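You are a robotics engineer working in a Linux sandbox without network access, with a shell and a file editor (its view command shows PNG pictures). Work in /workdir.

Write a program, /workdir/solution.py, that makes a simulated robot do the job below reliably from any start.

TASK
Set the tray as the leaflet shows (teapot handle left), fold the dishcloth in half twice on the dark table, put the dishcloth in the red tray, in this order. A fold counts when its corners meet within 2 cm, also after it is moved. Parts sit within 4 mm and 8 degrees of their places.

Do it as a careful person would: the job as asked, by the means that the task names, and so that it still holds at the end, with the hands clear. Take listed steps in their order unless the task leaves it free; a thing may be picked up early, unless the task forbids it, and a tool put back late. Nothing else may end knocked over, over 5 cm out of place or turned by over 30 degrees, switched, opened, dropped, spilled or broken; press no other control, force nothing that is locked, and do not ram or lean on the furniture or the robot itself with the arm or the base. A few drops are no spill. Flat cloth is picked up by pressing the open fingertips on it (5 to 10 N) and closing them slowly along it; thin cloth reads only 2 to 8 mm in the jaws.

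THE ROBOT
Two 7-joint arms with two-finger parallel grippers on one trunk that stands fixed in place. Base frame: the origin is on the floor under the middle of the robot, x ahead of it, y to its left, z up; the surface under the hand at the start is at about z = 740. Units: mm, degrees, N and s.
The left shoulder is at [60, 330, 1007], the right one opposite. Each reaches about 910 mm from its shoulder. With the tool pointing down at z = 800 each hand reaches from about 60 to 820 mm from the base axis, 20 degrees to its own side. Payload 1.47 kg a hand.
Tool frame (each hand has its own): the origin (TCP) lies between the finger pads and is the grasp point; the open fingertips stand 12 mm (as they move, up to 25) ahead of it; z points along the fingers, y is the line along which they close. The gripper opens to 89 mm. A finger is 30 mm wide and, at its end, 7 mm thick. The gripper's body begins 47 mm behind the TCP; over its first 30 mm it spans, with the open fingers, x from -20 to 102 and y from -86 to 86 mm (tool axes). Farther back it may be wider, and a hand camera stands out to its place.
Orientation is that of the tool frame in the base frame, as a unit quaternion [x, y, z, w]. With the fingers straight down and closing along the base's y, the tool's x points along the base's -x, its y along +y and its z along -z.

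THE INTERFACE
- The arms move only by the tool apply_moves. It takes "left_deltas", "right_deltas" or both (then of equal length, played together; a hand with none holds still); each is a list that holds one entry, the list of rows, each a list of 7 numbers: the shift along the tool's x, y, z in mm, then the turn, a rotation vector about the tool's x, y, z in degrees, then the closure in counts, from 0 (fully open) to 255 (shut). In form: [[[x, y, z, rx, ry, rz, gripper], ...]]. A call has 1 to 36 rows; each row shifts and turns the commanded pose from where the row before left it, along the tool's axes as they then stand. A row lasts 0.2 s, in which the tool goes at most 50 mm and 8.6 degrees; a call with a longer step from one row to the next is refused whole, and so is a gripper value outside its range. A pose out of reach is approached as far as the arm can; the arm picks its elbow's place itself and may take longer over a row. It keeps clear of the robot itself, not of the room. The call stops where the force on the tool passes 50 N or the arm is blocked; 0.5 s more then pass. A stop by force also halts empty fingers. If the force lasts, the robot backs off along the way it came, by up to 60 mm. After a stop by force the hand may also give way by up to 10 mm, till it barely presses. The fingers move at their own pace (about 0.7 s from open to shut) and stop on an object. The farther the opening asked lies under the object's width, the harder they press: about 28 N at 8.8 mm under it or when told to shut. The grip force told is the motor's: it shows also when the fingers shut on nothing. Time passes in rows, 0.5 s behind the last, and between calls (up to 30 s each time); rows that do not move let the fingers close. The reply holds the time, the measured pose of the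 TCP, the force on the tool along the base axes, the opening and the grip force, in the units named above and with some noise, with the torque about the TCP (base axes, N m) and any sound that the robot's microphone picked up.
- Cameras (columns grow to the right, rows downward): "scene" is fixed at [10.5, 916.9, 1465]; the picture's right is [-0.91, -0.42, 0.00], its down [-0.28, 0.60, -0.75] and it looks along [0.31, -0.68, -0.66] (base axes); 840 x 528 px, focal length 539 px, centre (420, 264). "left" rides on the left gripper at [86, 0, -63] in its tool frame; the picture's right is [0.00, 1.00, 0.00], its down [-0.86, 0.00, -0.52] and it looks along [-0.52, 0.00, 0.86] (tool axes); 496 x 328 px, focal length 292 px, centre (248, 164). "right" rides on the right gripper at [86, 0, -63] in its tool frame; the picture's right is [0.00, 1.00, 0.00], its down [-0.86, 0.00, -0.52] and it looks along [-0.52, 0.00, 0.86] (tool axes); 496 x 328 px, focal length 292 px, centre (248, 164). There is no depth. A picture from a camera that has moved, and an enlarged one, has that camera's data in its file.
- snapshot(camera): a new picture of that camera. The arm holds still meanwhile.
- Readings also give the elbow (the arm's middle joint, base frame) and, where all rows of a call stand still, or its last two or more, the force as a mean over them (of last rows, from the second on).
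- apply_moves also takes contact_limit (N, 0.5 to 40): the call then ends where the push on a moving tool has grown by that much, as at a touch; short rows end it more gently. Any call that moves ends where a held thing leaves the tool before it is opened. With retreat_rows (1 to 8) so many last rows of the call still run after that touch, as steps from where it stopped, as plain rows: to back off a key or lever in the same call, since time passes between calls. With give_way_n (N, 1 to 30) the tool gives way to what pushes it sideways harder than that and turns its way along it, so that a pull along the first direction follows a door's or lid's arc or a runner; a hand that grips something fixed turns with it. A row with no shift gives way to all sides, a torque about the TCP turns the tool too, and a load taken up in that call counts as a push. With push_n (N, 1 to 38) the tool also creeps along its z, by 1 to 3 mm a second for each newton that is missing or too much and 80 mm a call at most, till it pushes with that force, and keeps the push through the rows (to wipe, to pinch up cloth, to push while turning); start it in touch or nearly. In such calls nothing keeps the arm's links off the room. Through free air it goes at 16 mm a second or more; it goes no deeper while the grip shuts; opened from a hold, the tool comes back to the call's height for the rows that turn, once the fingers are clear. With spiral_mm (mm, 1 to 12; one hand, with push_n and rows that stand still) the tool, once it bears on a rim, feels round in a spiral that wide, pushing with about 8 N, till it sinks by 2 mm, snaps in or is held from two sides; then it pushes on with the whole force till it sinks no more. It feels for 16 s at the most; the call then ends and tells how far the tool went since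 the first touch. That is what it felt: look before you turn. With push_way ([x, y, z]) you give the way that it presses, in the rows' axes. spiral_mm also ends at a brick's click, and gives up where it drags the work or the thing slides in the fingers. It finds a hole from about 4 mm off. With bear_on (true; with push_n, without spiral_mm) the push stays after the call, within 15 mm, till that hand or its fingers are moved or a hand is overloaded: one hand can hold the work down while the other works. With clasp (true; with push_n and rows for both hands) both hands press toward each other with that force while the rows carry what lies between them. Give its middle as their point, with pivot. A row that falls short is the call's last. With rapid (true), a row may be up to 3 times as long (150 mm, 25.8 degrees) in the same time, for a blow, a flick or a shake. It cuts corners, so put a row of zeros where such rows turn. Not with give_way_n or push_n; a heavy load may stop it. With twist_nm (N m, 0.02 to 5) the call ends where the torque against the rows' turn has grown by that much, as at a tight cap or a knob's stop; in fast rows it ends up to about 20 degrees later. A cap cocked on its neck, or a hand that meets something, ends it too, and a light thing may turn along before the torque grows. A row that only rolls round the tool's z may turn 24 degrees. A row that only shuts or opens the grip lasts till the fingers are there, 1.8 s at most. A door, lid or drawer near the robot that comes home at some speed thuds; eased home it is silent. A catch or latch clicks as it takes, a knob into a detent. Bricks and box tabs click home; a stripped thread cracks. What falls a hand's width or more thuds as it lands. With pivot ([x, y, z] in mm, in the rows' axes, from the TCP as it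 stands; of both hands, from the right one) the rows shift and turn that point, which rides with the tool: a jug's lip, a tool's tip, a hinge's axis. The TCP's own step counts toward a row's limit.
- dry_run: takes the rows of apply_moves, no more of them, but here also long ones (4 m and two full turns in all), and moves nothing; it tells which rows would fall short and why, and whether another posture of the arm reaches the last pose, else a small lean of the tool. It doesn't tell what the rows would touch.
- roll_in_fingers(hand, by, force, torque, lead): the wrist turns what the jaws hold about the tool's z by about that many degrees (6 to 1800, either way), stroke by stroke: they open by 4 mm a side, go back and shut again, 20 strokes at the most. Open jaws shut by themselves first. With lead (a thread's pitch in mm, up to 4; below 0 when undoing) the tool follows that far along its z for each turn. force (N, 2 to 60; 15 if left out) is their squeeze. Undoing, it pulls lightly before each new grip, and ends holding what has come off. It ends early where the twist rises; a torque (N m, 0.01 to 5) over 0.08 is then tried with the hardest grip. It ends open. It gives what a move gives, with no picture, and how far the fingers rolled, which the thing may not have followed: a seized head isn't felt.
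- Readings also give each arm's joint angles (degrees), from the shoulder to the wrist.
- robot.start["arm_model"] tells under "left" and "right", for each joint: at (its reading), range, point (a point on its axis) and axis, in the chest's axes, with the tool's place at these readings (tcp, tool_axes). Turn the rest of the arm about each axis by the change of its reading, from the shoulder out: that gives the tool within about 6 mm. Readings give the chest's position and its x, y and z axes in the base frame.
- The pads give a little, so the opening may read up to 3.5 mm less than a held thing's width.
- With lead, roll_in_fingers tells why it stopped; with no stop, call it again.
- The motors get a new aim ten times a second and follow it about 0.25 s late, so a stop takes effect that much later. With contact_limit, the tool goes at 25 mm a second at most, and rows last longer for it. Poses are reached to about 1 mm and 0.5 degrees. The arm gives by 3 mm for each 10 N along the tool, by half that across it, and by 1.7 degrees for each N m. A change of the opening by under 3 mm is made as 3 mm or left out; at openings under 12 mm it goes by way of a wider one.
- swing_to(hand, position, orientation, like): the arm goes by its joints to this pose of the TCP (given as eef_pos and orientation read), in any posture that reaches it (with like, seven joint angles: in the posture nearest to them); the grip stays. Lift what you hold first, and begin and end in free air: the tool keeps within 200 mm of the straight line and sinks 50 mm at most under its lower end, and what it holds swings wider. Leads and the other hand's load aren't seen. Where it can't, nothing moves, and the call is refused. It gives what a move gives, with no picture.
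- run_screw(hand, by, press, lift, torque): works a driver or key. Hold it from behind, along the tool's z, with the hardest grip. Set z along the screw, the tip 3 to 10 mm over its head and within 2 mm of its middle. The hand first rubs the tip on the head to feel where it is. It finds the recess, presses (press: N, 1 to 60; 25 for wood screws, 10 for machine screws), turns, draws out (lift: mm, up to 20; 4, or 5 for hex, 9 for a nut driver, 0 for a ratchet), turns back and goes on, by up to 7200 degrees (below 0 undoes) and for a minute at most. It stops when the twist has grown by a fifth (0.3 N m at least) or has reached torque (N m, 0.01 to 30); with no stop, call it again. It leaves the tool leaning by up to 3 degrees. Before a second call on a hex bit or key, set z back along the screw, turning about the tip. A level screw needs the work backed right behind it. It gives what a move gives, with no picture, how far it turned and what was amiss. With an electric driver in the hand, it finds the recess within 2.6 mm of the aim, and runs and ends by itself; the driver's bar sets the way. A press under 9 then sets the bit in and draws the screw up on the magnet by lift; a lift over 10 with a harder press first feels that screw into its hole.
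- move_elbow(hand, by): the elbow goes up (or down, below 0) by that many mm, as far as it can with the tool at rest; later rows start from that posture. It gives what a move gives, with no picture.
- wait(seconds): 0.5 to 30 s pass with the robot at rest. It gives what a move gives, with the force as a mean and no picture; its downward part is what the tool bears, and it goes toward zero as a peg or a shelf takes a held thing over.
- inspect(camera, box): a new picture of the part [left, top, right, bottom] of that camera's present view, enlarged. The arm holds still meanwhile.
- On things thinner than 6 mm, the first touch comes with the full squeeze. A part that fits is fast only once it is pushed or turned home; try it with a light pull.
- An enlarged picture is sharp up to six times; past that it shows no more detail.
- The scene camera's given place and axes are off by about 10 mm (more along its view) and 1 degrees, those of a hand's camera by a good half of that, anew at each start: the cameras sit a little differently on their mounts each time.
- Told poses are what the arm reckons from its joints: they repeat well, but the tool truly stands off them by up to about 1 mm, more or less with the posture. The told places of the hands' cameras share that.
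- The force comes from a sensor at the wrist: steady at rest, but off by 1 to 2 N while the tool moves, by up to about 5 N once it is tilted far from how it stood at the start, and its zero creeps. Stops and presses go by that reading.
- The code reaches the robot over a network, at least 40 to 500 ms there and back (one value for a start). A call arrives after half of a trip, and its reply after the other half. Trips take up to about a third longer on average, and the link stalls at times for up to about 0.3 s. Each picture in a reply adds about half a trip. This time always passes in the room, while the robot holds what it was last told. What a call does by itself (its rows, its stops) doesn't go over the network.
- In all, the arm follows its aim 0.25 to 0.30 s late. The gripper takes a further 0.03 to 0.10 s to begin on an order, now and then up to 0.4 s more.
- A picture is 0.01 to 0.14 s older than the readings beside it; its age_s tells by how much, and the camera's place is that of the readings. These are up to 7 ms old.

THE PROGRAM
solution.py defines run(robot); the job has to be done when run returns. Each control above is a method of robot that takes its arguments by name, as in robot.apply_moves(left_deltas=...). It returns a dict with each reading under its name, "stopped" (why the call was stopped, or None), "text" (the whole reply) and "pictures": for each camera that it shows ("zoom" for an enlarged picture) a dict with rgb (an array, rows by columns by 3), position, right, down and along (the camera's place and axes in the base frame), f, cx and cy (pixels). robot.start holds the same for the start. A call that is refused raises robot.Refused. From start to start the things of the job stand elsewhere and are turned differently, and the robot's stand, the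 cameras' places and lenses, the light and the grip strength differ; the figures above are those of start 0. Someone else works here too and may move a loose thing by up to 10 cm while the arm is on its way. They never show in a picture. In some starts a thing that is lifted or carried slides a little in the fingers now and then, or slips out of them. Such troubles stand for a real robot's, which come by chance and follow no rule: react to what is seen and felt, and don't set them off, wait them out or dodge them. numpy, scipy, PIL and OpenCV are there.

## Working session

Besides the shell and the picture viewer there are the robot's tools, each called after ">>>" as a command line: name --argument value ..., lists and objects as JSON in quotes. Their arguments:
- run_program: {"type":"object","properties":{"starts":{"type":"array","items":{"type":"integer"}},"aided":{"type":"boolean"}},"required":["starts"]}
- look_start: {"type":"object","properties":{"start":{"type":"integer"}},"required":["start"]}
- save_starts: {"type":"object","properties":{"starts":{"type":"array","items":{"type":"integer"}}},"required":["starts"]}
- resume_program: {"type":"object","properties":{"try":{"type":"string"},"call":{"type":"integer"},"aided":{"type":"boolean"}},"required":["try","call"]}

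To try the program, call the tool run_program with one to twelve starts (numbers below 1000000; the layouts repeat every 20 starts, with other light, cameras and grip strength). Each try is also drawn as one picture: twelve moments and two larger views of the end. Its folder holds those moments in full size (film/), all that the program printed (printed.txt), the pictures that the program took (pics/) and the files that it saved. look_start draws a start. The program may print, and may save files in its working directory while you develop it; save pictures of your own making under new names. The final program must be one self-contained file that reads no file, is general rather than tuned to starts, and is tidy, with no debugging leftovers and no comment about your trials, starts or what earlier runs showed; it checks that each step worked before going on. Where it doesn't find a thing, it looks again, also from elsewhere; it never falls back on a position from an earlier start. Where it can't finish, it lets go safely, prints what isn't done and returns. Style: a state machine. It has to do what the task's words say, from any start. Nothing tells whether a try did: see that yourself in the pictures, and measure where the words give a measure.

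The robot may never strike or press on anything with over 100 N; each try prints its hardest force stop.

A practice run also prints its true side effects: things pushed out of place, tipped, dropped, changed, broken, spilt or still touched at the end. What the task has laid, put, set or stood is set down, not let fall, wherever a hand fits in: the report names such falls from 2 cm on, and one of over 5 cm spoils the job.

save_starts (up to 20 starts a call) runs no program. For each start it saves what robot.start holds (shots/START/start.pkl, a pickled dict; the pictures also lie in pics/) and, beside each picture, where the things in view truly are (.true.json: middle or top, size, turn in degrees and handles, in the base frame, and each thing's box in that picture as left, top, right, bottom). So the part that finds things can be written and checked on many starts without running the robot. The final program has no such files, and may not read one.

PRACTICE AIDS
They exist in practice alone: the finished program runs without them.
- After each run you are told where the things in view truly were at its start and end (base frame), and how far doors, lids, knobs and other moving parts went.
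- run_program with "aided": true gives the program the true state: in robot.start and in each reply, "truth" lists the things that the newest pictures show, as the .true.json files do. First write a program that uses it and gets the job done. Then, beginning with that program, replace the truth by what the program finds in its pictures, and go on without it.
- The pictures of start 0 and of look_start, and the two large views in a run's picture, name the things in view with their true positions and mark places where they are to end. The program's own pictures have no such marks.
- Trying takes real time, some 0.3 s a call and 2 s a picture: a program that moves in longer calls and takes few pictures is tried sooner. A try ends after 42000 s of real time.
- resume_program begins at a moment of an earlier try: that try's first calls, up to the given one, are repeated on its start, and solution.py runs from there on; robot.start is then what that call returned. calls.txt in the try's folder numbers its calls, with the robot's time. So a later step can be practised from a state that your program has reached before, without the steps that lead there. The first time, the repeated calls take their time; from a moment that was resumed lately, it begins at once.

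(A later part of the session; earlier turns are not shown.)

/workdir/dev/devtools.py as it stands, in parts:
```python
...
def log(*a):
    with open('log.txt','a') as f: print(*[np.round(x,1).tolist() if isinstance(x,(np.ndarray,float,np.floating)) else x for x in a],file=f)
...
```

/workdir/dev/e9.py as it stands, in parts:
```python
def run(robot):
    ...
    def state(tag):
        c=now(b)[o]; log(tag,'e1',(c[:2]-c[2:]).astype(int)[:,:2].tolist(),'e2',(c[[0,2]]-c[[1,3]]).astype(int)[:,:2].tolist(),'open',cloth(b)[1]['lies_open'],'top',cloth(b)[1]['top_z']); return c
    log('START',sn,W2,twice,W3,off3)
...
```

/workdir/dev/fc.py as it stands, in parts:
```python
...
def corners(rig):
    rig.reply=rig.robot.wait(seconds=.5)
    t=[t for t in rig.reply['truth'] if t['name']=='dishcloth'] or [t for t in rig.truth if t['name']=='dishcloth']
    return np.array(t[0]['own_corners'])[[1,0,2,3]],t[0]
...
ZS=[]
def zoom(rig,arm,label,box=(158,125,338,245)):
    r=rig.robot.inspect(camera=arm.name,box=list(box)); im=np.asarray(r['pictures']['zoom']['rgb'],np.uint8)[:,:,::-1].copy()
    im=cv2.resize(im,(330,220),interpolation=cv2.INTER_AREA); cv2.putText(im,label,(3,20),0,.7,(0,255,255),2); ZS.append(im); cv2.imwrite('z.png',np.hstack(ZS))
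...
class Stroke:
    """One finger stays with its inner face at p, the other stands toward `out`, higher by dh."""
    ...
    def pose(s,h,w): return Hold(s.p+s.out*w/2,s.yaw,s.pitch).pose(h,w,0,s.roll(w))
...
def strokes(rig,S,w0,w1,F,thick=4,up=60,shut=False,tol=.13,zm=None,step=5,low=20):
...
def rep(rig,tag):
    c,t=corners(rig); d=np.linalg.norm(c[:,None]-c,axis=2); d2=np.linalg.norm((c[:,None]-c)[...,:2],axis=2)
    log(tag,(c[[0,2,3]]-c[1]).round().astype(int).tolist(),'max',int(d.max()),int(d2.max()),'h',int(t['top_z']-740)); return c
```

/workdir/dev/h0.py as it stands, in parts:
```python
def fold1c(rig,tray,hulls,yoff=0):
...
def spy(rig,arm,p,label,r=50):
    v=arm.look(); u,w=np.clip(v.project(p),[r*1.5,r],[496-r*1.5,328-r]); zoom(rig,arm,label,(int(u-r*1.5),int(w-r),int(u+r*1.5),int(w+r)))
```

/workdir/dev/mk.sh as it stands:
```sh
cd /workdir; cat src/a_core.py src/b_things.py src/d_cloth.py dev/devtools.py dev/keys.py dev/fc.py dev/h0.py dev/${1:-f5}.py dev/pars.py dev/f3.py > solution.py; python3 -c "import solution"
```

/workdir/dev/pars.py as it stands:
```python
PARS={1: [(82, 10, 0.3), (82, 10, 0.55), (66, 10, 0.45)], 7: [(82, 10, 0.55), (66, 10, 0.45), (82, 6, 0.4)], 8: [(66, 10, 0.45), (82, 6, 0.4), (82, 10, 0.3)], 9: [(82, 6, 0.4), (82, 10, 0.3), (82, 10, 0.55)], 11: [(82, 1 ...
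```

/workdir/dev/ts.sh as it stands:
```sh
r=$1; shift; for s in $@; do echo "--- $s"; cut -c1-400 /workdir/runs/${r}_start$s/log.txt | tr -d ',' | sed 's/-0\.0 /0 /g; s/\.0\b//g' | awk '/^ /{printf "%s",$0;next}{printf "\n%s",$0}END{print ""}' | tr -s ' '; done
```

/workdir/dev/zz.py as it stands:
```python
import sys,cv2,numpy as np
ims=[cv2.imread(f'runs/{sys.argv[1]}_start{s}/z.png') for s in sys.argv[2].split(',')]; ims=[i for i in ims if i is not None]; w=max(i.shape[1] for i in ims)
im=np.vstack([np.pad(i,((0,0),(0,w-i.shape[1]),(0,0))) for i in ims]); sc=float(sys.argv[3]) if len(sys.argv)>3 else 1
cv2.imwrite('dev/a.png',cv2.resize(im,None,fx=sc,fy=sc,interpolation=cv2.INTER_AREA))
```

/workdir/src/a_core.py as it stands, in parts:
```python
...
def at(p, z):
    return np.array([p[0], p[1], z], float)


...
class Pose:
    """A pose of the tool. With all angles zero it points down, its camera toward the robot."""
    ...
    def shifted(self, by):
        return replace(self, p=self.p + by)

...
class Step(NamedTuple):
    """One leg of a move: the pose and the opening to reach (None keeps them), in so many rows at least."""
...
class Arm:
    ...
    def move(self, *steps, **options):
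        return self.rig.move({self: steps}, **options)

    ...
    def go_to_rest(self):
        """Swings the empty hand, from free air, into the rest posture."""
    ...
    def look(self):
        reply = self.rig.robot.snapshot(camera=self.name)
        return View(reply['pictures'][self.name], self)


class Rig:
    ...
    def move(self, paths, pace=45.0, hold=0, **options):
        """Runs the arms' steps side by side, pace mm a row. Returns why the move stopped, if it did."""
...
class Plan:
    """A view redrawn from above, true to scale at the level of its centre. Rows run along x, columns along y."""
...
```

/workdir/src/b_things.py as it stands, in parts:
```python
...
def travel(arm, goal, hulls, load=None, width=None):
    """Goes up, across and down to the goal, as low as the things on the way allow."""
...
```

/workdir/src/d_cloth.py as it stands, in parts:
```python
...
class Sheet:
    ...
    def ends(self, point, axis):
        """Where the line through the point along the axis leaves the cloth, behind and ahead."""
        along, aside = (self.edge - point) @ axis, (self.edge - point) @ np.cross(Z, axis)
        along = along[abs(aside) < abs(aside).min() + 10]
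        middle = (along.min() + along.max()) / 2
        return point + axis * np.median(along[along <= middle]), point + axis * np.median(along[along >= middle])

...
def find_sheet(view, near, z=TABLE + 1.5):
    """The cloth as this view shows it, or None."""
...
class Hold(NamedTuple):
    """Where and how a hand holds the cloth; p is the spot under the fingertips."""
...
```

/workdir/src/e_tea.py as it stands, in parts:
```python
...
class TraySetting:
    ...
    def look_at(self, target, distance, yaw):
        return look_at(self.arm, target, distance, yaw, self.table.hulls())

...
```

>>> run_program --starts '[1,7,8,9,11,16]' --aided true

```text
start 1: the program ran to its end; ended at 267 s after 123 calls; force stops 0; side effects: none; picture: runs/050_start1/film.png
truly, at the start (base frame, mm): clay teapot middle [367.0, 294.0, 772.0], turned 1.0 degrees; tea strainer middle [361.0, 162.0, 758.0], turned 104.0 degrees; teapot lid middle [327.0, 77.0, 756.0], turned 90.0 degrees; green tea caddy middle [452.0, 164.0, 775.0], turned 94.0 degrees; caddy lid middle [431.0, 60.0, 750.0], turned 97.0 degrees; tasting cup middle [380.0, 542.0, 765.0], turned 46.0 degrees; tasting cup middle [772.0, 397.0, 765.0], turned 54.0 degrees; tasting cup middle [527.0, 416.0, 765.0], turned 47.0 degrees; tasting cup middle [376.0, 451.0, 765.0], turned -14.0 degrees; dishcloth middle [466.0, -130.0, 741.0], its own corners [[286.0, 7.0, 741.0], [295.0, -266.0, 741.0], [638.0, -261.0, 741.0], [629.0, 12.0, 742.0]], 100% lying open; dark table top [630.0, 0.0, 740.0], turned -90.0 degrees; towel basket top [500.0, -400.0, 745.0], turned -90.0 degrees; bamboo tea tray middle [585.0, 225.0, 748.0], turned -90.0 degrees; red tray middle [500.0, -400.0, 755.0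], turned -90.0 degrees
truly, at the end (base frame, mm): clay teapot middle [367.0, 294.0, 772.0], turned 1.0 degrees; tea strainer middle [361.0, 162.0, 758.0], turned 104.0 degrees; teapot lid middle [326.0, 96.0, 756.0], turned 92.0 degrees; green tea caddy middle [452.0, 164.0, 775.0], turned 94.0 degrees; caddy lid middle [415.0, 83.0, 750.0], turned 97.0 degrees; tasting cup middle [380.0, 542.0, 765.0], turned 46.0 degrees; tasting cup middle [772.0, 397.0, 765.0], turned 54.0 degrees; tasting cup middle [527.0, 416.0, 765.0], turned 47.0 degrees; tasting cup middle [376.0, 451.0, 765.0], turned -14.0 degrees; dishcloth middle [499.0, -419.0, 758.0], its own corners [[425.0, -358.0, 747.0], [426.0, -349.0, 756.0], [429.0, -362.0, 754.0], [434.0, -360.0, 746.0]], 20% lying open; dark table top [630.0, 0.0, 740.0], turned -90.0 degrees; towel basket top [500.0, -400.0, 745.0], turned -90.0 degrees; red tray middle [500.0, -400.0, 755.0], turned -90.0 degrees; bamboo tea tray middle [585.0, 225.0, 748.0], turned -90.0 degrees

start 7: the program ran to its end; ended at 209 s after 95 calls; force stops 0; side effects: none; picture: runs/050_start7/film.png
truly, at the start (base frame, mm): clay teapot middle [389.0, 343.0, 772.0], turned -6.0 degrees; tea strainer middle [338.0, 209.0, 758.0], turned 98.0 degrees; teapot lid middle [331.0, 126.0, 756.0], turned 94.0 degrees; green tea caddy middle [435.0, 198.0, 775.0], turned 83.0 degrees; caddy lid middle [452.0, 122.0, 750.0], turned 83.0 degrees; tasting cup middle [645.0, 488.0, 765.0], turned 62.0 degrees; tasting cup middle [624.0, 588.0, 765.0], turned 146.0 degrees; tasting cup middle [429.0, 483.0, 765.0], turned -67.0 degrees; tasting cup middle [451.0, 575.0, 765.0], turned -150.0 degrees; dishcloth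 middle [532.0, -87.0, 741.0], its own corners [[365.0, 66.0, 741.0], [349.0, -206.0, 741.0], [691.0, -233.0, 741.0], [707.0, 41.0, 742.0]], 100% lying open; dark table top [630.0, 50.0, 740.0], turned -90.0 degrees; towel basket top [500.0, -350.0, 745.0], turned -90.0 degrees; bamboo tea tray middle [585.0, 275.0, 748.0], turned -90.0 degrees; red tray middle [500.0, -350.0, 755.0], turned -90.0 degrees
truly, at the end (base frame, mm): clay teapot middle [389.0, 343.0, 772.0], turned -6.0 degrees; tea strainer middle [338.0, 209.0, 758.0], turned 98.0 degrees; teapot lid middle [328.0, 146.0, 756.0], turned 94.0 degrees; green tea caddy middle [435.0, 198.0, 775.0], turned 83.0 degrees; caddy lid middle [450.0, 139.0, 750.0], turned 85.0 degrees; tasting cup middle [645.0, 488.0, 765.0], turned 62.0 degrees; tasting cup middle [624.0, 588.0, 765.0], turned 146.0 degrees; tasting cup middle [429.0, 483.0, 765.0], turned -67.0 degrees; tasting cup middle [451.0, 575.0, 765.0], turned -150.0 degrees; dishcloth middle [497.0, -360.0, 755.0], its own corners [[422.0, -291.0, 748.0], [412.0, -297.0, 754.0], [412.0, -311.0, 757.0], [434.0, -296.0, 746.0]], 24% lying open; dark table top [630.0, 50.0, 740.0], turned -90.0 degrees; towel basket top [500.0, -350.0, 745.0], turned -90.0 degrees; red tray middle [500.0, -350.0, 755.0], turned -90.0 degrees; bamboo tea tray middle [585.0, 275.0, 748.0], turned -90.0 degrees

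start 8: the program ran to its end; ended at 249 s after 97 calls; force stops 0; side effects: none; picture: runs/050_start8/film.png
truly, at the start (base frame, mm): clay teapot middle [324.0, 327.0, 772.0], turned -3.0 degrees; tea strainer middle [302.0, 192.0, 758.0], turned 75.0 degrees; teapot lid middle [299.0, 106.0, 756.0], turned 96.0 degrees; green tea caddy middle [401.0, 210.0, 775.0], turned 91.0 degrees; caddy lid middle [417.0, 93.0, 750.0], turned -84.0 degrees; tasting cup middle [323.0, 465.0, 765.0], turned 72.0 degrees; tasting cup middle [492.0, 542.0, 765.0], turned -27.0 degrees; tasting cup middle [629.0, 555.0, 765.0], turned 134.0 degrees; tasting cup middle [429.0, 456.0, 765.0], turned -8.0 degrees; dishcloth middle [425.0, -88.0, 741.0], its own corners [[251.0, 57.0, 741.0], [248.0, -217.0, 741.0], [591.0, -227.0, 741.0], [594.0, 47.0, 742.0]], 100% lying open; dark table top [580.0, 50.0, 740.0], turned -90.0 degrees; towel basket top [450.0, -350.0, 745.0], turned -90.0 degrees; bamboo tea tray middle [535.0, 275.0, 748.0], turned -90.0 degrees; tea tray leaflet middle [762.0, 263.0, 873.0], turned -84.0 degrees; red tray middle [450.0, -350.0, 755.0], turned -90.0 degrees
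truly, at the end (base frame, mm): clay teapot middle [324.0, 327.0, 772.0], turned -3.0 degrees; tea strainer middle [302.0, 192.0, 758.0], turned 75.0 degrees; teapot lid middle [299.0, 106.0, 756.0], turned 96.0 degrees; green tea caddy middle [401.0, 210.0, 775.0], turned 91.0 degrees; caddy lid middle [416.0, 101.0, 750.0], turned -85.0 degrees; tasting cup middle [323.0, 465.0, 765.0], turned 72.0 degrees; tasting cup middle [492.0, 542.0, 765.0], turned -27.0 degrees; tasting cup middle [629.0, 555.0, 765.0], turned 134.0 degrees; tasting cup middle [429.0, 456.0, 765.0], turned -8.0 degrees; dishcloth middle [450.0, -355.0, 755.0], its own corners [[375.0, -290.0, 747.0], [376.0, -289.0, 757.0], [373.0, -296.0, 756.0], [386.0, -291.0, 746.0]], 22% lying open; dark table top [580.0, 50.0, 740.0], turned -90.0 degrees; towel basket top [450.0, -350.0, 745.0], turned -90.0 degrees; red tray middle [450.0, -350.0, 755.0], turned -90.0 degrees; bamboo tea tray middle [535.0, 275.0, 748.0], turned -90.0 degrees; tea tray leaflet middle [762.0, 263.0, 873.0], turned -84.0 degrees

start 9: the program ran to its end; ended at 257 s after 121 calls; force stops 0; side effects: none; picture: runs/050_start9/film.png
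truly, at the start (base frame, mm): clay teapot middle [340.0, 283.0, 772.0], turned -3.0 degrees; tea strainer middle [321.0, 150.0, 758.0], turned 110.0 degrees; teapot lid middle [314.0, 62.0, 756.0], turned 93.0 degrees; green tea caddy middle [405.0, 152.0, 775.0], turned 87.0 degrees; caddy lid middle [400.0, 66.0, 750.0], turned 94.0 degrees; tasting cup middle [390.0, 400.0, 765.0], turned 94.0 degrees; tasting cup middle [598.0, 442.0, 765.0], turned -101.0 degrees; tasting cup middle [514.0, 423.0, 765.0], turned -13.0 degrees; tasting cup middle [469.0, 545.0, 765.0], turned -31.0 degrees; dishcloth middle [436.0, -135.0, 741.0], its own corners [[254.0, 0.0, 741.0], [266.0, -273.0, 741.0], [609.0, -264.0, 741.0], [597.0, 9.0, 742.0]], 100% lying open; dark table top [580.0, 0.0, 740.0], turned -90.0 degrees; towel basket top [450.0, -400.0, 745.0], turned -90.0 degrees; bamboo tea tray middle [535.0, 225.0, 748.0], turned -90.0 degrees
truly, at the end (base frame, mm): clay teapot middle [340.0, 283.0, 772.0], turned -3.0 degrees; tea strainer middle [321.0, 150.0, 758.0], turned 110.0 degrees; teapot lid middle [308.0, 61.0, 756.0], turned 95.0 degrees; green tea caddy middle [405.0, 152.0, 775.0], turned 87.0 degrees; caddy lid middle [396.0, 80.0, 750.0], turned 86.0 degrees; tasting cup middle [390.0, 400.0, 765.0], turned 94.0 degrees; tasting cup middle [598.0, 442.0, 765.0], turned -101.0 degrees; tasting cup middle [514.0, 423.0, 765.0], turned -13.0 degrees; tasting cup middle [469.0, 545.0, 765.0], turned -31.0 degrees; dishcloth middle [450.0, -408.0, 758.0], its own corners [[372.0, -353.0, 746.0], [378.0, -338.0, 754.0], [390.0, -355.0, 756.0], [382.0, -351.0, 746.0]], 18% lying open; dark table top [580.0, 0.0, 740.0], turned -90.0 degrees;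 towel basket top [450.0, -400.0, 745.0], turned -90.0 degrees; red tray middle [450.0, -400.0, 755.0], turned -90.0 degrees; bamboo tea tray middle [535.0, 225.0, 748.0], turned -90.0 degrees

start 11: the program ran to its end; ended at 257 s after 123 calls; force stops 0; side effects: none; picture: runs/050_start11/film.png
truly, at the start (base frame, mm): clay teapot middle [415.0, 356.0, 772.0], turned -3.0 degrees; tea strainer middle [331.0, 190.0, 758.0], turned 95.0 degrees; teapot lid middle [345.0, 109.0, 756.0], turned 84.0 degrees; green tea caddy middle [442.0, 223.0, 775.0], turned 100.0 degrees; caddy lid middle [576.0, 94.0, 750.0], turned 160.0 degrees; tasting cup middle [613.0, 477.0, 765.0], turned -10.0 degrees; tasting cup middle [518.0, 539.0, 765.0], turned 152.0 degrees; tasting cup middle [681.0, 586.0, 765.0], turned -40.0 degrees; tasting cup middle [411.0, 516.0, 765.0], turned 85.0 degrees; dishcloth middle [469.0, -90.0, 741.0], its own corners [[296.0, 56.0, 741.0], [292.0, -218.0, 741.0], [634.0, -228.0, 741.0], [638.0, 45.0, 742.0]], 100% lying open; dark table top [630.0, 50.0, 740.0], turned -90.0 degrees; towel basket top [500.0, -350.0, 745.0], turned -90.0 degrees; bamboo tea tray middle [585.0, 275.0, 748.0], turned -90.0 degrees
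truly, at the end (base frame, mm): clay teapot middle [415.0, 356.0, 772.0], turned -3.0 degrees; tea strainer middle [328.0, 199.0, 758.0], turned 94.0 degrees; teapot lid middle [347.0, 150.0, 756.0], turned 79.0 degrees; green tea caddy middle [442.0, 223.0, 775.0], turned 100.0 degrees; caddy lid middle [576.0, 94.0, 750.0], turned 160.0 degrees; tasting cup middle [613.0, 477.0, 765.0], turned -10.0 degrees; tasting cup middle [518.0, 539.0, 765.0], turned 152.0 degrees; tasting cup middle [681.0, 586.0, 765.0], turned -40.0 degrees; tasting cup middle [411.0, 516.0, 765.0], turned 85.0 degrees; dishcloth middle [501.0, -360.0, 753.0], its own corners [[421.0, -298.0, 747.0], [428.0, -294.0, 754.0], [424.0, -315.0, 754.0], [434.0, -296.0, 746.0]], 23% lying open; dark table top [630.0, 50.0, 740.0], turned -90.0 degrees; towel basket top [500.0, -350.0, 745.0], turned -90.0 degrees; red tray middle [500.0, -350.0, 755.0], turned -90.0 degrees; bamboo tea tray middle [585.0, 275.0, 748.0], turned -90.0 degrees

start 16: the program ran to its end; ended at 232 s after 97 calls; force stops 0; side effects: none; picture: runs/050_start16/film.png
truly, at the start (base frame, mm): clay teapot middle [411.0, 280.0, 772.0], turned -1.0 degrees; tea strainer middle [344.0, 159.0, 758.0], turned 100.0 degrees; teapot lid middle [352.0, 78.0, 756.0], turned 87.0 degrees; green tea caddy middle [447.0, 143.0, 775.0], turned 93.0 degrees; caddy lid middle [433.0, 55.0, 750.0], turned 81.0 degrees; tasting cup middle [353.0, 433.0, 765.0], turned 66.0 degrees; tasting cup middle [583.0, 520.0, 765.0], turned -10.0 degrees; tasting cup middle [582.0, 414.0, 765.0], turned -98.0 degrees; tasting cup middle [445.0, 468.0, 765.0], turned -119.0 degrees; dishcloth middle [528.0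, -133.0, 741.0], its own corners [[346.0, 1.0, 741.0], [359.0, -272.0, 741.0], [702.0, -261.0, 741.0], [689.0, 12.0, 742.0]], 100% lying open; dark table top [630.0, 0.0, 740.0], turned -90.0 degrees; bamboo tea tray middle [585.0, 225.0, 748.0], turned -90.0 degrees; red tray middle [500.0, -400.0, 755.0], turned -90.0 degrees
truly, at the end (base frame, mm): clay teapot middle [411.0, 280.0, 772.0], turned -1.0 degrees; tea strainer middle [344.0, 159.0, 758.0], turned 100.0 degrees; teapot lid middle [351.0, 103.0, 756.0], turned 89.0 degrees; green tea caddy middle [447.0, 143.0, 775.0], turned 93.0 degrees; caddy lid middle [419.0, 66.0, 750.0], turned 88.0 degrees; tasting cup middle [353.0, 433.0, 765.0], turned 66.0 degrees; tasting cup middle [583.0, 520.0, 765.0], turned -10.0 degrees; tasting cup middle [582.0, 414.0, 765.0], turned -98.0 degrees; tasting cup middle [445.0, 468.0, 765.0], turned -119.0 degrees; dishcloth middle [504.0, -402.0, 751.0], its own corners [[437.0, -321.0, 748.0], [439.0, -325.0, 757.0], [435.0, -342.0, 759.0], [447.0, -323.0, 746.0]], 26% lying open; dark table top [630.0, 0.0, 740.0], turned -90.0 degrees; towel basket top [500.0, -400.0, 745.0], turned -90.0 degrees; red tray middle [500.0, -400.0, 755.0], turned -90.0 degrees; bamboo tea tray middle [585.0, 225.0, 748.0], turned -90.0 degrees
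```

```bash
cd /workdir; sh dev/ts.sh 050 1 7 8 9 11 16; python3 dev/zz.py 050 1,7,8,9,11,16 0.58
```

```text
--- 1

e1 [[-6 3] [-11 4]] [177 285] bal 5 [4.3 7.4] w 5.9 3.9
F2 [[0 4 10] [9 0 10] [11 -3 -1]] max 17 13 h 24
try 82 10 0.3 [[-1 4 8] [8 1 8] [10 -3 -1]] max 15 13 h 24 bal 4 [11.7] w 10.5
try 82 10 0.55 [[-2 6 3] [6 2 5] [12 -2 -1]] max 16 16 h 38 bal 4 [8.6] w 7
try 66 10 0.45 [[-4 7 1] [4 6 3] [12 2 -1]] max 16 16 h 42 bal 3 [8.2] w 7.4 w 7.4
down [[1 9 9] [4 -3 9] [9 -2 -1]] max 16 13 h 63
TRAY [[1 9 9] [4 -4 7] [9 -2 -1]] max 16 13 h 50
--- 7

e1 [[-6 2] [-14 3]] [176 283] bal 2 [11.7 6.4] w 5.9 11.7
F2 [[-12 -8 5] [-7 -17 10] [13 -3 -1]] max 26 25 h 21
try 82 10 0.55 [[-11 -8 3] [-7 -16 3] [13 -3 -1]] max 24 24 h 21 bal 3 [11.2] w 6.8
try 66 10 0.45 [[-12 -9 7] [-8 -17 5] [13 -3 0]] max 26 25 h 35 bal 4 [9.7] w 8.8 w 8.4
down [[-10 -6 8] [-8 -16 8] [13 -5 -1]] max 25 23 h 61
TRAY [[-10 -6 6] [-10 -20 9] [12 -5 -2]] max 28 26 h 49
--- 8

e1 [[-1 2] [-8 3]] [178 289] bal 4 [8.8 9.6] w 5.7 3.6
F2 [[5 5 9] [2 -3 11] [9 -3 -1]] max 13 9 h 22
try 66 10 0.45 [[4 4 8] [2 -2 6] [9 -3 -1]] max 12 9 h 23 bal 4 [8.1] w 7.3
try 82 6 0.4 [[4 6 4] [0 -3 3] [9 -3 -1]] max 11 10 h 30 bal 3 [10.4] w 10.4 w 10.4
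down [[0 0 12] [-5 -6 9] [10 0 -1]] max 19 16 h 62
TRAY [[1 1 10] [-2 -6 9] [11 -1 -1]] max 17 13 h 42
--- 9

e1 [[-8 4] [-10 4]] [179 285] bal 4 [4.7 6.8] w 6.5 4.3
F2 [[-4 4 9] [7 -4 8] [10 -4 -2]] max 19 16 h 25
try 82 6 0.4 [[-5 4 9] [7 -3 6] [10 -3 -1]] max 19 16 h 25 bal 4 [10.8] w 9.3
try 82 10 0.3 [[-6 6 2] [6 -2 3] [11 -3 -1]] max 19 19 h 37 bal 5 [7.8] w 7.1
try 82 10 0.55 [[-8 4 6] [3 -2 5] [11 -1 -1]] max 20 19 h 39 bal 1 [10.5] w 8.7 w 8.4
down [[11 16 9] [23 -6 21] [9 1 0]] max 31 25 h 61
TRAY [[6 15 8] [18 -2 10] [10 2 0]] max 20 20 h 48
--- 11

e1 [[-6 1] [-12 2]] [182 288] bal 5 [11.9 9.7] w 8.1 8.9
F2 [[15 6 9] [18 -1 12] [14 -1 -1]] max 21 18 h 23
try 82 10 0.3 [[14 6 8] [16 -3 11] [14 -1 -1]] max 19 16 h 23 bal 4 [11.6] w 10.8
try 82 10 0.55 [[12 8 4] [12 -3 2] [14 0 -1]] max 14 14 h 25 bal 4 [7.3] w 6.8
try 66 10 0.45 [[6 11 2] [9 0 2] [12 4 0]] max 12 12 h 29 bal 3 [7.6] w 6.8 w 6.8
down [[7 4 8] [4 -17 5] [13 3 -1]] max 22 21 h 51
TRAY [[7 4 7] [3 -17 7] [13 2 -1]] max 22 21 h 41
--- 16

e1 [[-8 5] [-10 5]] [181 293] bal 3 [10.1 6.8] w 6.5 9.7
F2 [[0 -5 7] [6 -19 15] [10 -6 -2]] max 24 19 h 20
try 82 10 0.55 [[0 -4 4] [7 -14 3] [10 -5 -2]] max 15 15 h 20 bal 5 [11.2] w 10.1
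try 66 10 0.45 [[-1 -3 0] [5 -12 2] [12 -3 0]] max 13 13 h 29 bal 3 [11.5] w 10.8 w 10.8
down [[2 -4 9] [-1 -21 10] [10 -2 -2]] max 25 21 h 53
TRAY [[2 -4 9] [-2 -21 11] [10 -2 -2]] max 25 22 h 33
```

View /workdir/dev/a.png

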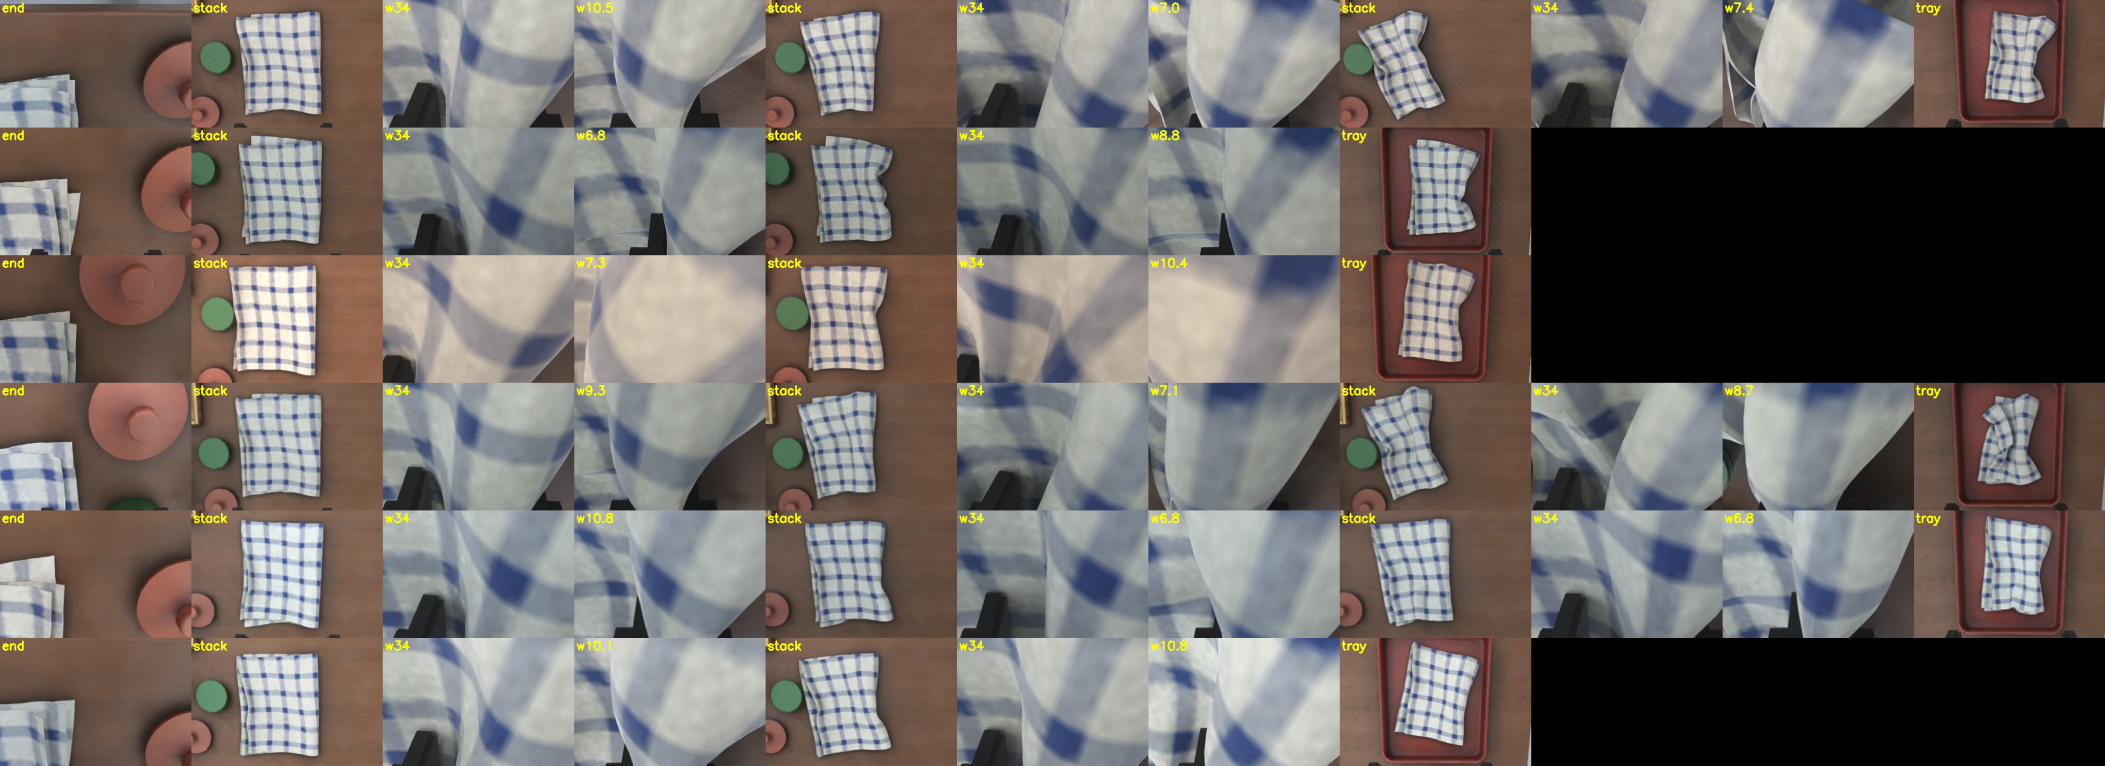

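```bash
cd /workdir && cat > dev/h3.py <<'E'
def planz(rig,arm,c,label,half=82):
    p=Plan(arm.look(label),at(c,745),half,.5); im=np.ascontiguousarray((p.rgb*(.4+.6*p.seen[...,None]))[::-1,::-1,::-1][54:274]).astype(np.uint8); im=cv2.resize(im,(330,220))
    for k in range(5,330,40): im[::4,k]=(0,0,255)
    for k in range(30,220,40): im[k,::4]=(0,0,255)
    cv2.putText(im,label,(3,20),0,.7,(0,255,255),2); ZS.append(im); cv2.imwrite('z.png',np.hstack(ZS))
def fold2(rig,s,hulls,d=28,m=48,hs=11,over=3,bx=-2):
    L,R=rig.left,rig.right; W2=m+5; u=s.y
    a,b=s.ends(s.centre-u*105,s.x); E={R:s.ends(b-s.x*25,s.y),L:s.ends(a+s.x*d,s.y)}
    yaws={R:(s.turn+180,-14),L:(s.turn,0)}
    S=[Stroke(h,E[h][0]+u*m,-u,yaws[h][0],-1.6,yaws[h][1],.3) for h in E]
    travel(R,S[0].pose(110,W2),hulls,width=W2)
    travel(L,S[1].pose(110,W2).shifted(Y*150),hulls,width=W2)
    A={h:Hold(E[h][0]+u*m,*yaws[h]) for h in E}; B={h:Hold(E[h][1]-u*(m-2-over)+s.x*bx,*yaws[h]) for h in E}
    c0=corners(rig)[0][1]; F=np.array([s.x,s.y,Z]).T
    def ab(tag): c=(corners(rig)[0]-c0)@F; log(' '+tag,*[' '.join(str(int(round(v))) for v in c[k][:2 if k==1 else 3])+'|' for k in (1,0,2)])
    log('turn',s.turn); ab('start')
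    strokes(rig,S,W2,14,10,up=85,shut=True); ab('shut')
    rig.move({h:[A[h].pose(20)] for h in E},pace=8,hold=1); log(' w',L.width,R.width)
    rig.move({h:[A[h].pose(25,0,u*15),A[h].pose(48,0,u*45),B[h].pose(48,0,-u*35),B[h].pose(25,0,-u*8),B[h].pose(hs+2)] for h in E},pace=12,hold=2); ab('down'); mid=c0-Y*60+X*25; planz(rig,L,mid,'down')
    rig.move({h:[Step(B[h].pose(hs+2,w,u*(w-4)/2),w) for w in (14,24,35,46)] for h in E},pace=12,hold=2); ab('open'); planz(rig,L,mid,'open')
    rig.move({h:[B[h].pose(hs,46,u*21),B[h].pose(hs,46,u*(21+m-8))] for h in E},pace=6,hold=2); ab('swept')
    rig.move({h:[Step(rows=8)] for h in E},push_n=10,bear_on=True)
    rig.move({h:[h.pose.shifted(Z*30),h.pose.shifted(Z*60-u*50)] for h in E},pace=12,hold=1); rep(rig,'F2'); planz(rig,L,mid,'end')
    L.move(L.pose.shifted(Y*200+Z*100)); L.go_to_rest()
def cloth_job(rig,tray,hulls,par,yoff=0):
    L,R=rig.left,rig.right
    s,xf,yc,red=fold1c(rig,tray,hulls,yoff)
    fold2(rig,s,hulls,over=6)
    near=at([xf+65,yc+70],740); W3,F,share,hr=par
    c=corners(rig)[0][1]; travel(R,Hold(c+Y*10,270,-20).pose(120,80),hulls,width=80); R.move(Hold(c+Y*10,270,-20).pose(38,80),hold=2); spy(rig,R,c,'side',25)
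    s=find_sheet(look_at(R,near,330,180,hulls),near,746); zoom(rig,R,'stack',(100,10,400,210))
    a,b=s.ends(s.centre,s.y); m=W3-10
    st=Stroke(R,a+s.y*m,-s.y,s.turn+180,-3.5,-10,share)
    travel(R,st.pose(110,W3),hulls,width=W3); R.move(st.pose(45,W3))
    c=s.ends(b-s.y*28,s.x)[0]+s.x*24
    g=Hold(c,s.turn,-20); travel(L,g.pose(100,0,Y*120),hulls,width=0); L.move(g.pose(50),g.pose(10),pace=20,hold=1); L.move(Step(rows=4),push_n=8,bear_on=True); log('T',par)
    strokes(rig,[st],W3,20,F,thick=8,up=45,shut=True)
    R.move(R.pose.shifted(Z*22+s.y*6),pace=8,hold=2); w=R.width; log(' w',w)
    L.move(L.pose.shifted(Z*20),L.pose.shifted(Z*110+Y*40),Step(Pose(L.pose.p+Z*170+Y*200,L.pose.yaw,0))); rep(rig,' up')
    T=lambda y,z,w=0:Hold(red+Y*(y+m-70),180).pose(z,w)
    R.move(T(215,55),T(135,62),T(80,55),T(20,38),T(-5,hr+4),T(-8,hr),pace=15,hold=1)
    R.move(*[Step(T(-8-(w-12)/2,hr,w),w) for w in (36,60,85)],hold=3); R.move(R.pose.shifted(Z*70),pace=15); rep(rig,' TRAY'); zoom(rig,R,'rel',(80,0,416,224))
    R.move(Step(T(-40,55),0,3),hold=2); R.move(T(-40,16),pace=8,hold=1); R.move(Step(rows=3),push_n=4); R.move(T(-40,80),pace=20); rep(rig,' pat'); log(' ',corners(rig)[1]['lies_open']*100)
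    look_at(R,at(red-X*15,745),330,180,hulls); zoom(rig,R,'tray',(80,0,416,224))
E
python3 - <<'E'
O=[(82,10,.3,16),(82,8,.4,28),(74,10,.35,28)]
open('dev/pars.py','w').write('PARS='+repr({k:O[i%3] for i,k in enumerate([1,7,8,9,11,16,19,15,0,2,3,4,5,6,10,12,13,14,17,18])})+'\n')
E
sh dev/mk.sh h3
```

```text
(no output)
```

>>> run_program --starts '[21,27,28,29,31,35]' --aided true

```text
start 21: the program ran to its end; ended at 197 s after 88 calls; force stops 0; side effects: none; picture: runs/051_start21/film.png
truly, at the start (base frame, mm): clay teapot middle [367.0, 294.0, 772.0], turned 1.0 degrees; tea strainer middle [361.0, 162.0, 758.0], turned 104.0 degrees; teapot lid middle [327.0, 77.0, 756.0], turned 90.0 degrees; green tea caddy middle [452.0, 164.0, 775.0], turned 94.0 degrees; caddy lid middle [431.0, 60.0, 750.0], turned 97.0 degrees; tasting cup middle [380.0, 542.0, 765.0], turned 46.0 degrees; tasting cup middle [772.0, 397.0, 765.0], turned 54.0 degrees; tasting cup middle [527.0, 416.0, 765.0], turned 47.0 degrees; tasting cup middle [376.0, 451.0, 765.0], turned -14.0 degrees; dishcloth middle [466.0, -130.0, 741.0], its own corners [[286.0, 7.0, 741.0], [295.0, -266.0, 741.0], [638.0, -261.0, 741.0], [629.0, 12.0, 742.0]], 100% lying open; dark table top [630.0, 0.0, 740.0], turned -90.0 degrees; towel basket top [500.0, -400.0, 745.0], turned -90.0 degrees; bamboo tea tray middle [585.0, 225.0, 748.0], turned -90.0 degrees; red tray middle [500.0, -400.0, 755.0], turned -90.0 degrees; tea tray leaflet middle [824.0, 121.0, 873.0], turned -94.0 degrees
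truly, at the end (base frame, mm): clay teapot middle [367.0, 294.0, 772.0], turned 1.0 degrees; tea strainer middle [361.0, 162.0, 758.0], turned 104.0 degrees; teapot lid middle [325.0, 99.0, 756.0], turned 93.0 degrees; green tea caddy middle [452.0, 164.0, 775.0], turned 94.0 degrees; caddy lid middle [423.0, 64.0, 750.0], turned 101.0 degrees; tasting cup middle [380.0, 542.0, 765.0], turned 46.0 degrees; tasting cup middle [772.0, 397.0, 765.0], turned 54.0 degrees; tasting cup middle [527.0, 416.0, 765.0], turned 47.0 degrees; tasting cup middle [376.0, 451.0, 765.0], turned -14.0 degrees; dishcloth middle [506.0, -397.0, 751.0], its own corners [[424.0, -336.0, 748.0], [428.0, -321.0, 755.0], [431.0, -336.0, 757.0], [432.0, -339.0, 746.0]], 27% lying open; dark table top [630.0, 0.0, 740.0], turned -90.0 degrees; towel basket top [500.0, -404.0, 745.0], turned -90.0 degrees; red tray middle [500.0, -404.0, 755.0], turned -90.0 degrees; bamboo tea tray middle [585.0, 225.0, 748.0], turned -90.0 degrees

start 27: the program ran to its end; ended at 191 s after 91 calls; force stops 0; side effects: none; picture: runs/051_start27/film.png
truly, at the start (base frame, mm): clay teapot middle [389.0, 343.0, 772.0], turned -6.0 degrees; tea strainer middle [338.0, 209.0, 758.0], turned 98.0 degrees; teapot lid middle [331.0, 126.0, 756.0], turned 94.0 degrees; green tea caddy middle [435.0, 199.0, 775.0], turned 83.0 degrees; caddy lid middle [452.0, 122.0, 750.0], turned 83.0 degrees; tasting cup middle [645.0, 489.0, 765.0], turned 62.0 degrees; tasting cup middle [624.0, 588.0, 765.0], turned 146.0 degrees; tasting cup middle [429.0, 483.0, 765.0], turned -67.0 degrees; tasting cup middle [451.0, 575.0, 765.0], turned -150.0 degrees; dishcloth middle [532.0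, -86.0, 741.0], its own corners [[365.0, 67.0, 741.0], [349.0, -206.0, 741.0], [691.0, -232.0, 741.0], [707.0, 41.0, 742.0]], 100% lying open; dark table top [630.0, 50.0, 740.0], turned -90.0 degrees; bamboo tea tray middle [585.0, 275.0, 748.0], turned -90.0 degrees; red tray middle [500.0, -350.0, 755.0], turned -90.0 degrees; tea tray leaflet middle [849.0, 274.0, 873.0], turned -87.0 degrees
truly, at the end (base frame, mm): clay teapot middle [389.0, 343.0, 772.0], turned -6.0 degrees; tea strainer middle [338.0, 209.0, 758.0], turned 98.0 degrees; teapot lid middle [330.0, 148.0, 756.0], turned 88.0 degrees; green tea caddy middle [435.0, 199.0, 775.0], turned 83.0 degrees; caddy lid middle [448.0, 141.0, 750.0], turned 86.0 degrees; tasting cup middle [645.0, 489.0, 765.0], turned 62.0 degrees; tasting cup middle [624.0, 588.0, 765.0], turned 146.0 degrees; tasting cup middle [429.0, 483.0, 765.0], turned -67.0 degrees; tasting cup middle [451.0, 575.0, 765.0], turned -150.0 degrees; dishcloth middle [504.0, -351.0, 752.0], its own corners [[424.0, -288.0, 747.0], [425.0, -276.0, 757.0], [428.0, -291.0, 758.0], [434.0, -291.0, 746.0]], 26% lying open; dark table top [630.0, 50.0, 740.0], turned -90.0 degrees; towel basket top [500.0, -354.0, 745.0], turned -90.0 degrees; red tray middle [500.0, -354.0, 755.0], turned -90.0 degrees; bamboo tea tray middle [585.0, 275.0, 748.0], turned -90.0 degrees

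start 28: the program ran to its end; ended at 205 s after 88 calls; force stops 0; side effects: none; picture: runs/051_start28/film.png
truly, at the start (base frame, mm): clay teapot middle [324.0, 327.0, 772.0], turned -3.0 degrees; tea strainer middle [302.0, 192.0, 758.0], turned 75.0 degrees; teapot lid middle [299.0, 106.0, 756.0], turned 96.0 degrees; green tea caddy middle [401.0, 210.0, 775.0], turned 91.0 degrees; caddy lid middle [417.0, 93.0, 750.0], turned -84.0 degrees; tasting cup middle [323.0, 465.0, 765.0], turned 72.0 degrees; tasting cup middle [492.0, 542.0, 765.0], turned -27.0 degrees; tasting cup middle [629.0, 555.0, 765.0], turned 134.0 degrees; tasting cup middle [429.0, 456.0, 765.0], turned -8.0 degrees; dishcloth middle [425.0, -89.0, 741.0], its own corners [[251.0, 56.0, 741.0], [248.0, -217.0, 741.0], [591.0, -227.0, 741.0], [594.0, 47.0, 742.0]], 100% lying open; dark table top [580.0, 50.0, 740.0], turned -90.0 degrees; towel basket top [450.0, -350.0, 745.0], turned -90.0 degrees; bamboo tea tray middle [535.0, 275.0, 748.0], turned -90.0 degrees; tea tray leaflet middle [762.0, 263.0, 873.0], turned -84.0 degrees; red tray middle [450.0, -350.0, 755.0], turned -90.0 degrees
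truly, at the end (base frame, mm): clay teapot middle [324.0, 327.0, 772.0], turned -3.0 degrees; tea strainer middle [302.0, 192.0, 758.0], turned 75.0 degrees; teapot lid middle [299.0, 106.0, 756.0], turned 96.0 degrees; green tea caddy middle [401.0, 210.0, 775.0], turned 91.0 degrees; caddy lid middle [417.0, 93.0, 750.0], turned -84.0 degrees; tasting cup middle [323.0, 465.0, 765.0], turned 72.0 degrees; tasting cup middle [492.0, 542.0, 765.0], turned -27.0 degrees; tasting cup middle [429.0, 456.0, 765.0], turned -8.0 degrees; dishcloth middle [452.0, -354.0, 751.0], its own corners [[369.0, -293.0, 747.0], [370.0, -286.0, 754.0], [369.0, -295.0, 752.0], [382.0, -293.0, 746.0]], 27% lying open; towel basket top [451.0, -354.0, 745.0], turned -90.0 degrees; red tray middle [451.0, -354.0, 755.0], turned -90.0 degrees; bamboo tea tray middle [535.0, 275.0, 748.0], turned -90.0 degrees; tea tray leaflet middle [762.0, 263.0, 873.0], turned -84.0 degrees

start 29: the program ran to its end; ended at 194 s after 89 calls; force stops 0; side effects: none; picture: runs/051_start29/film.png
truly, at the start (base frame, mm): clay teapot middle [340.0, 283.0, 772.0], turned -3.0 degrees; tea strainer middle [321.0, 150.0, 758.0], turned 110.0 degrees; teapot lid middle [314.0, 62.0, 756.0], turned 93.0 degrees; green tea caddy middle [405.0, 152.0, 775.0], turned 87.0 degrees; caddy lid middle [400.0, 66.0, 750.0], turned 94.0 degrees; tasting cup middle [390.0, 400.0, 765.0], turned 94.0 degrees; tasting cup middle [598.0, 442.0, 765.0], turned -101.0 degrees; tasting cup middle [514.0, 423.0, 765.0], turned -13.0 degrees; tasting cup middle [469.0, 545.0, 765.0], turned -31.0 degrees; dishcloth middle [436.0, -135.0, 741.0], its own corners [[254.0, 0.0, 741.0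], [266.0, -273.0, 741.0], [609.0, -264.0, 741.0], [597.0, 9.0, 742.0]], 100% lying open; dark table top [580.0, 0.0, 740.0], turned -90.0 degrees; towel basket top [450.0, -400.0, 745.0], turned -90.0 degrees; red end cap middle [450.0, 785.0, 753.0], turned 90.0 degrees; red end cap middle [450.0, 840.0, 753.0], turned 90.0 degrees; bamboo tea tray middle [535.0, 225.0, 748.0], turned -90.0 degrees; orange offer flag middle [530.0, 800.0, 773.0], turned -90.0 degrees
truly, at the end (base frame, mm): clay teapot middle [340.0, 283.0, 772.0], turned -3.0 degrees; teapot lid middle [306.0, 72.0, 756.0], turned 87.0 degrees; green tea caddy middle [405.0, 152.0, 775.0], turned 87.0 degrees; caddy lid middle [400.0, 66.0, 750.0], turned 94.0 degrees; tasting cup middle [390.0, 400.0, 765.0], turned 94.0 degrees; tasting cup middle [598.0, 442.0, 765.0], turned -101.0 degrees; tasting cup middle [514.0, 423.0, 765.0], turned -13.0 degrees; tasting cup middle [469.0, 545.0, 765.0], turned -31.0 degrees; dishcloth middle [454.0, -400.0, 750.0], its own corners [[373.0, -326.0, 748.0], [376.0, -330.0, 757.0], [379.0, -346.0, 758.0], [383.0, -328.0, 746.0]], 26% lying open; towel basket top [450.0, -400.0, 745.0], turned -90.0 degrees; red tray middle [450.0, -400.0, 755.0], turned -90.0 degrees; bamboo tea tray middle [535.0, 225.0, 748.0], turned -90.0 degrees

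start 31: the program crashed; ended at 4 s after 2 calls; force stops 0; side effects: none; picture: runs/051_start31/film.png
truly, at the start (base frame, mm): clay teapot middle [415.0, 356.0, 772.0], turned -3.0 degrees; tea strainer middle [331.0, 190.0, 758.0], turned 95.0 degrees; teapot lid middle [345.0, 109.0, 756.0], turned 84.0 degrees; green tea caddy middle [442.0, 223.0, 775.0], turned 100.0 degrees; caddy lid middle [576.0, 94.0, 750.0], turned 160.0 degrees; tasting cup middle [613.0, 477.0, 765.0], turned -10.0 degrees; tasting cup middle [518.0, 539.0, 765.0], turned 153.0 degrees; tasting cup middle [681.0, 586.0, 765.0], turned -40.0 degrees; tasting cup middle [411.0, 516.0, 765.0], turned 85.0 degrees; dishcloth middle [469.0, -89.0, 741.0], its own corners [[295.0, 56.0, 741.0], [292.0, -217.0, 741.0], [635.0, -228.0, 741.0], [638.0, 46.0, 742.0]], 100% lying open; dark table top [630.0, 50.0, 740.0], turned -90.0 degrees; towel basket top [500.0, -350.0, 745.0], turned -90.0 degrees; red tray middle [500.0, -350.0, 755.0], turned -90.0 degrees; red end cap middle [500.0, 835.0, 753.0], turned 90.0 degrees; red end cap middle [500.0, 890.0, 753.0], turned 90.0 degrees; orange offer flag middle [580.0, 850.0, 773.0], turned -90.0 degrees
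truly, at the end (base frame, mm): clay teapot middle [415.0, 356.0, 772.0], turned -3.0 degrees; tea strainer middle [331.0, 190.0, 758.0], turned 95.0 degrees; teapot lid middle [345.0, 109.0, 756.0], turned 84.0 degrees; tasting cup middle [613.0, 477.0, 765.0], turned -10.0 degrees; tasting cup middle [518.0, 539.0, 765.0], turned 153.0 degrees; tasting cup middle [681.0, 586.0, 765.0], turned -40.0 degrees; tasting cup middle [411.0, 516.0, 765.0], turned 85.0 degrees; dishcloth middle [469.0, -89.0, 741.0], its own corners [[295.0, 56.0, 741.0], [292.0, -217.0, 741.0], [635.0, -228.0, 741.0], [638.0, 46.0, 742.0]], 100% lying open; dark table top [630.0, 50.0, 740.0], turned -90.0 degrees; towel basket top [500.0, -350.0, 745.0], turned -90.0 degrees; red tray middle [500.0, -350.0, 755.0], turned -90.0 degrees; red end cap middle [500.0, 835.0, 753.0], turned 90.0 degrees; red end cap middle [500.0, 890.0, 753.0], turned 90.0 degrees; orange offer flag middle [580.0, 850.0, 773.0], turned -90.0 degrees
Traceback (most recent call last):
  File "solution.py", line 863, in run
    tray=Tray(at([t for t in robot.start['truth'] if t['name']=='bamboo tea tray'][0]['centre'],0))
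                 ~~~~~~~~~~~~~~~~~~~~~~~~~~~~~~~~~~~~~~~~~~~~~~~~~~~~~~~~~~~~~~~~~^^^
IndexError: list index out of range

start 35: the program ran to its end; ended at 202 s after 90 calls; force stops 0; side effects: none; picture: runs/051_start35/film.png
truly, at the start (base frame, mm): clay teapot middle [361.0, 380.0, 772.0], turned 1.0 degrees; tea strainer middle [326.0, 255.0, 758.0], turned 90.0 degrees; teapot lid middle [287.0, 166.0, 756.0], turned 92.0 degrees; green tea caddy middle [312.0, 520.0, 775.0], turned 139.0 degrees; caddy lid middle [401.0, 169.0, 750.0], turned 104.0 degrees; tasting cup middle [462.0, 614.0, 765.0], turned -47.0 degrees; tasting cup middle [621.0, 515.0, 765.0], turned 72.0 degrees; tasting cup middle [396.0, 517.0, 765.0], turned 165.0 degrees; tasting cup middle [562.0, 623.0, 765.0], turned 100.0 degrees; dishcloth middle [487.0, -36.0, 741.0], its own corners [[323.0, 120.0, 741.0], [302.0, -153.0, 741.0], [644.0, -184.0, 741.0], [664.0, 89.0, 742.0]], 100% lying open; dark table top [580.0, 100.0, 740.0], turned -90.0 degrees; towel basket top [450.0, -300.0, 745.0], turned -90.0 degrees; bamboo tea tray middle [535.0, 325.0, 748.0], turned -90.0 degrees; red tray middle [450.0, -300.0, 755.0], turned -90.0 degrees; tea tray leaflet middle [782.0, 251.0, 873.0], turned -87.0 degrees
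truly, at the end (base frame, mm): clay teapot middle [361.0, 380.0, 772.0], turned 1.0 degrees; tea strainer middle [326.0, 255.0, 758.0], turned 90.0 degrees; teapot lid middle [287.0, 166.0, 756.0], turned 92.0 degrees; green tea caddy middle [312.0, 520.0, 775.0], turned 139.0 degrees; caddy lid middle [401.0, 169.0, 750.0], turned 104.0 degrees; tasting cup middle [462.0, 614.0, 765.0], turned -47.0 degrees; tasting cup middle [621.0, 515.0, 765.0], turned 72.0 degrees; tasting cup middle [396.0, 517.0, 765.0], turned 165.0 degrees; tasting cup middle [562.0, 623.0, 765.0], turned 100.0 degrees; dishcloth middle [453.0, -300.0, 751.0], its own corners [[372.0, -239.0, 747.0], [374.0, -226.0, 748.0], [376.0, -229.0, 750.0], [383.0, -241.0, 746.0]], 27% lying open; dark table top [580.0, 100.0, 740.0], turned -90.0 degrees; towel basket top [450.0, -300.0, 745.0], turned -90.0 degrees; red tray middle [450.0, -300.0, 755.0], turned -90.0 degrees; bamboo tea tray middle [535.0, 325.0, 748.0], turned -90.0 degrees
```

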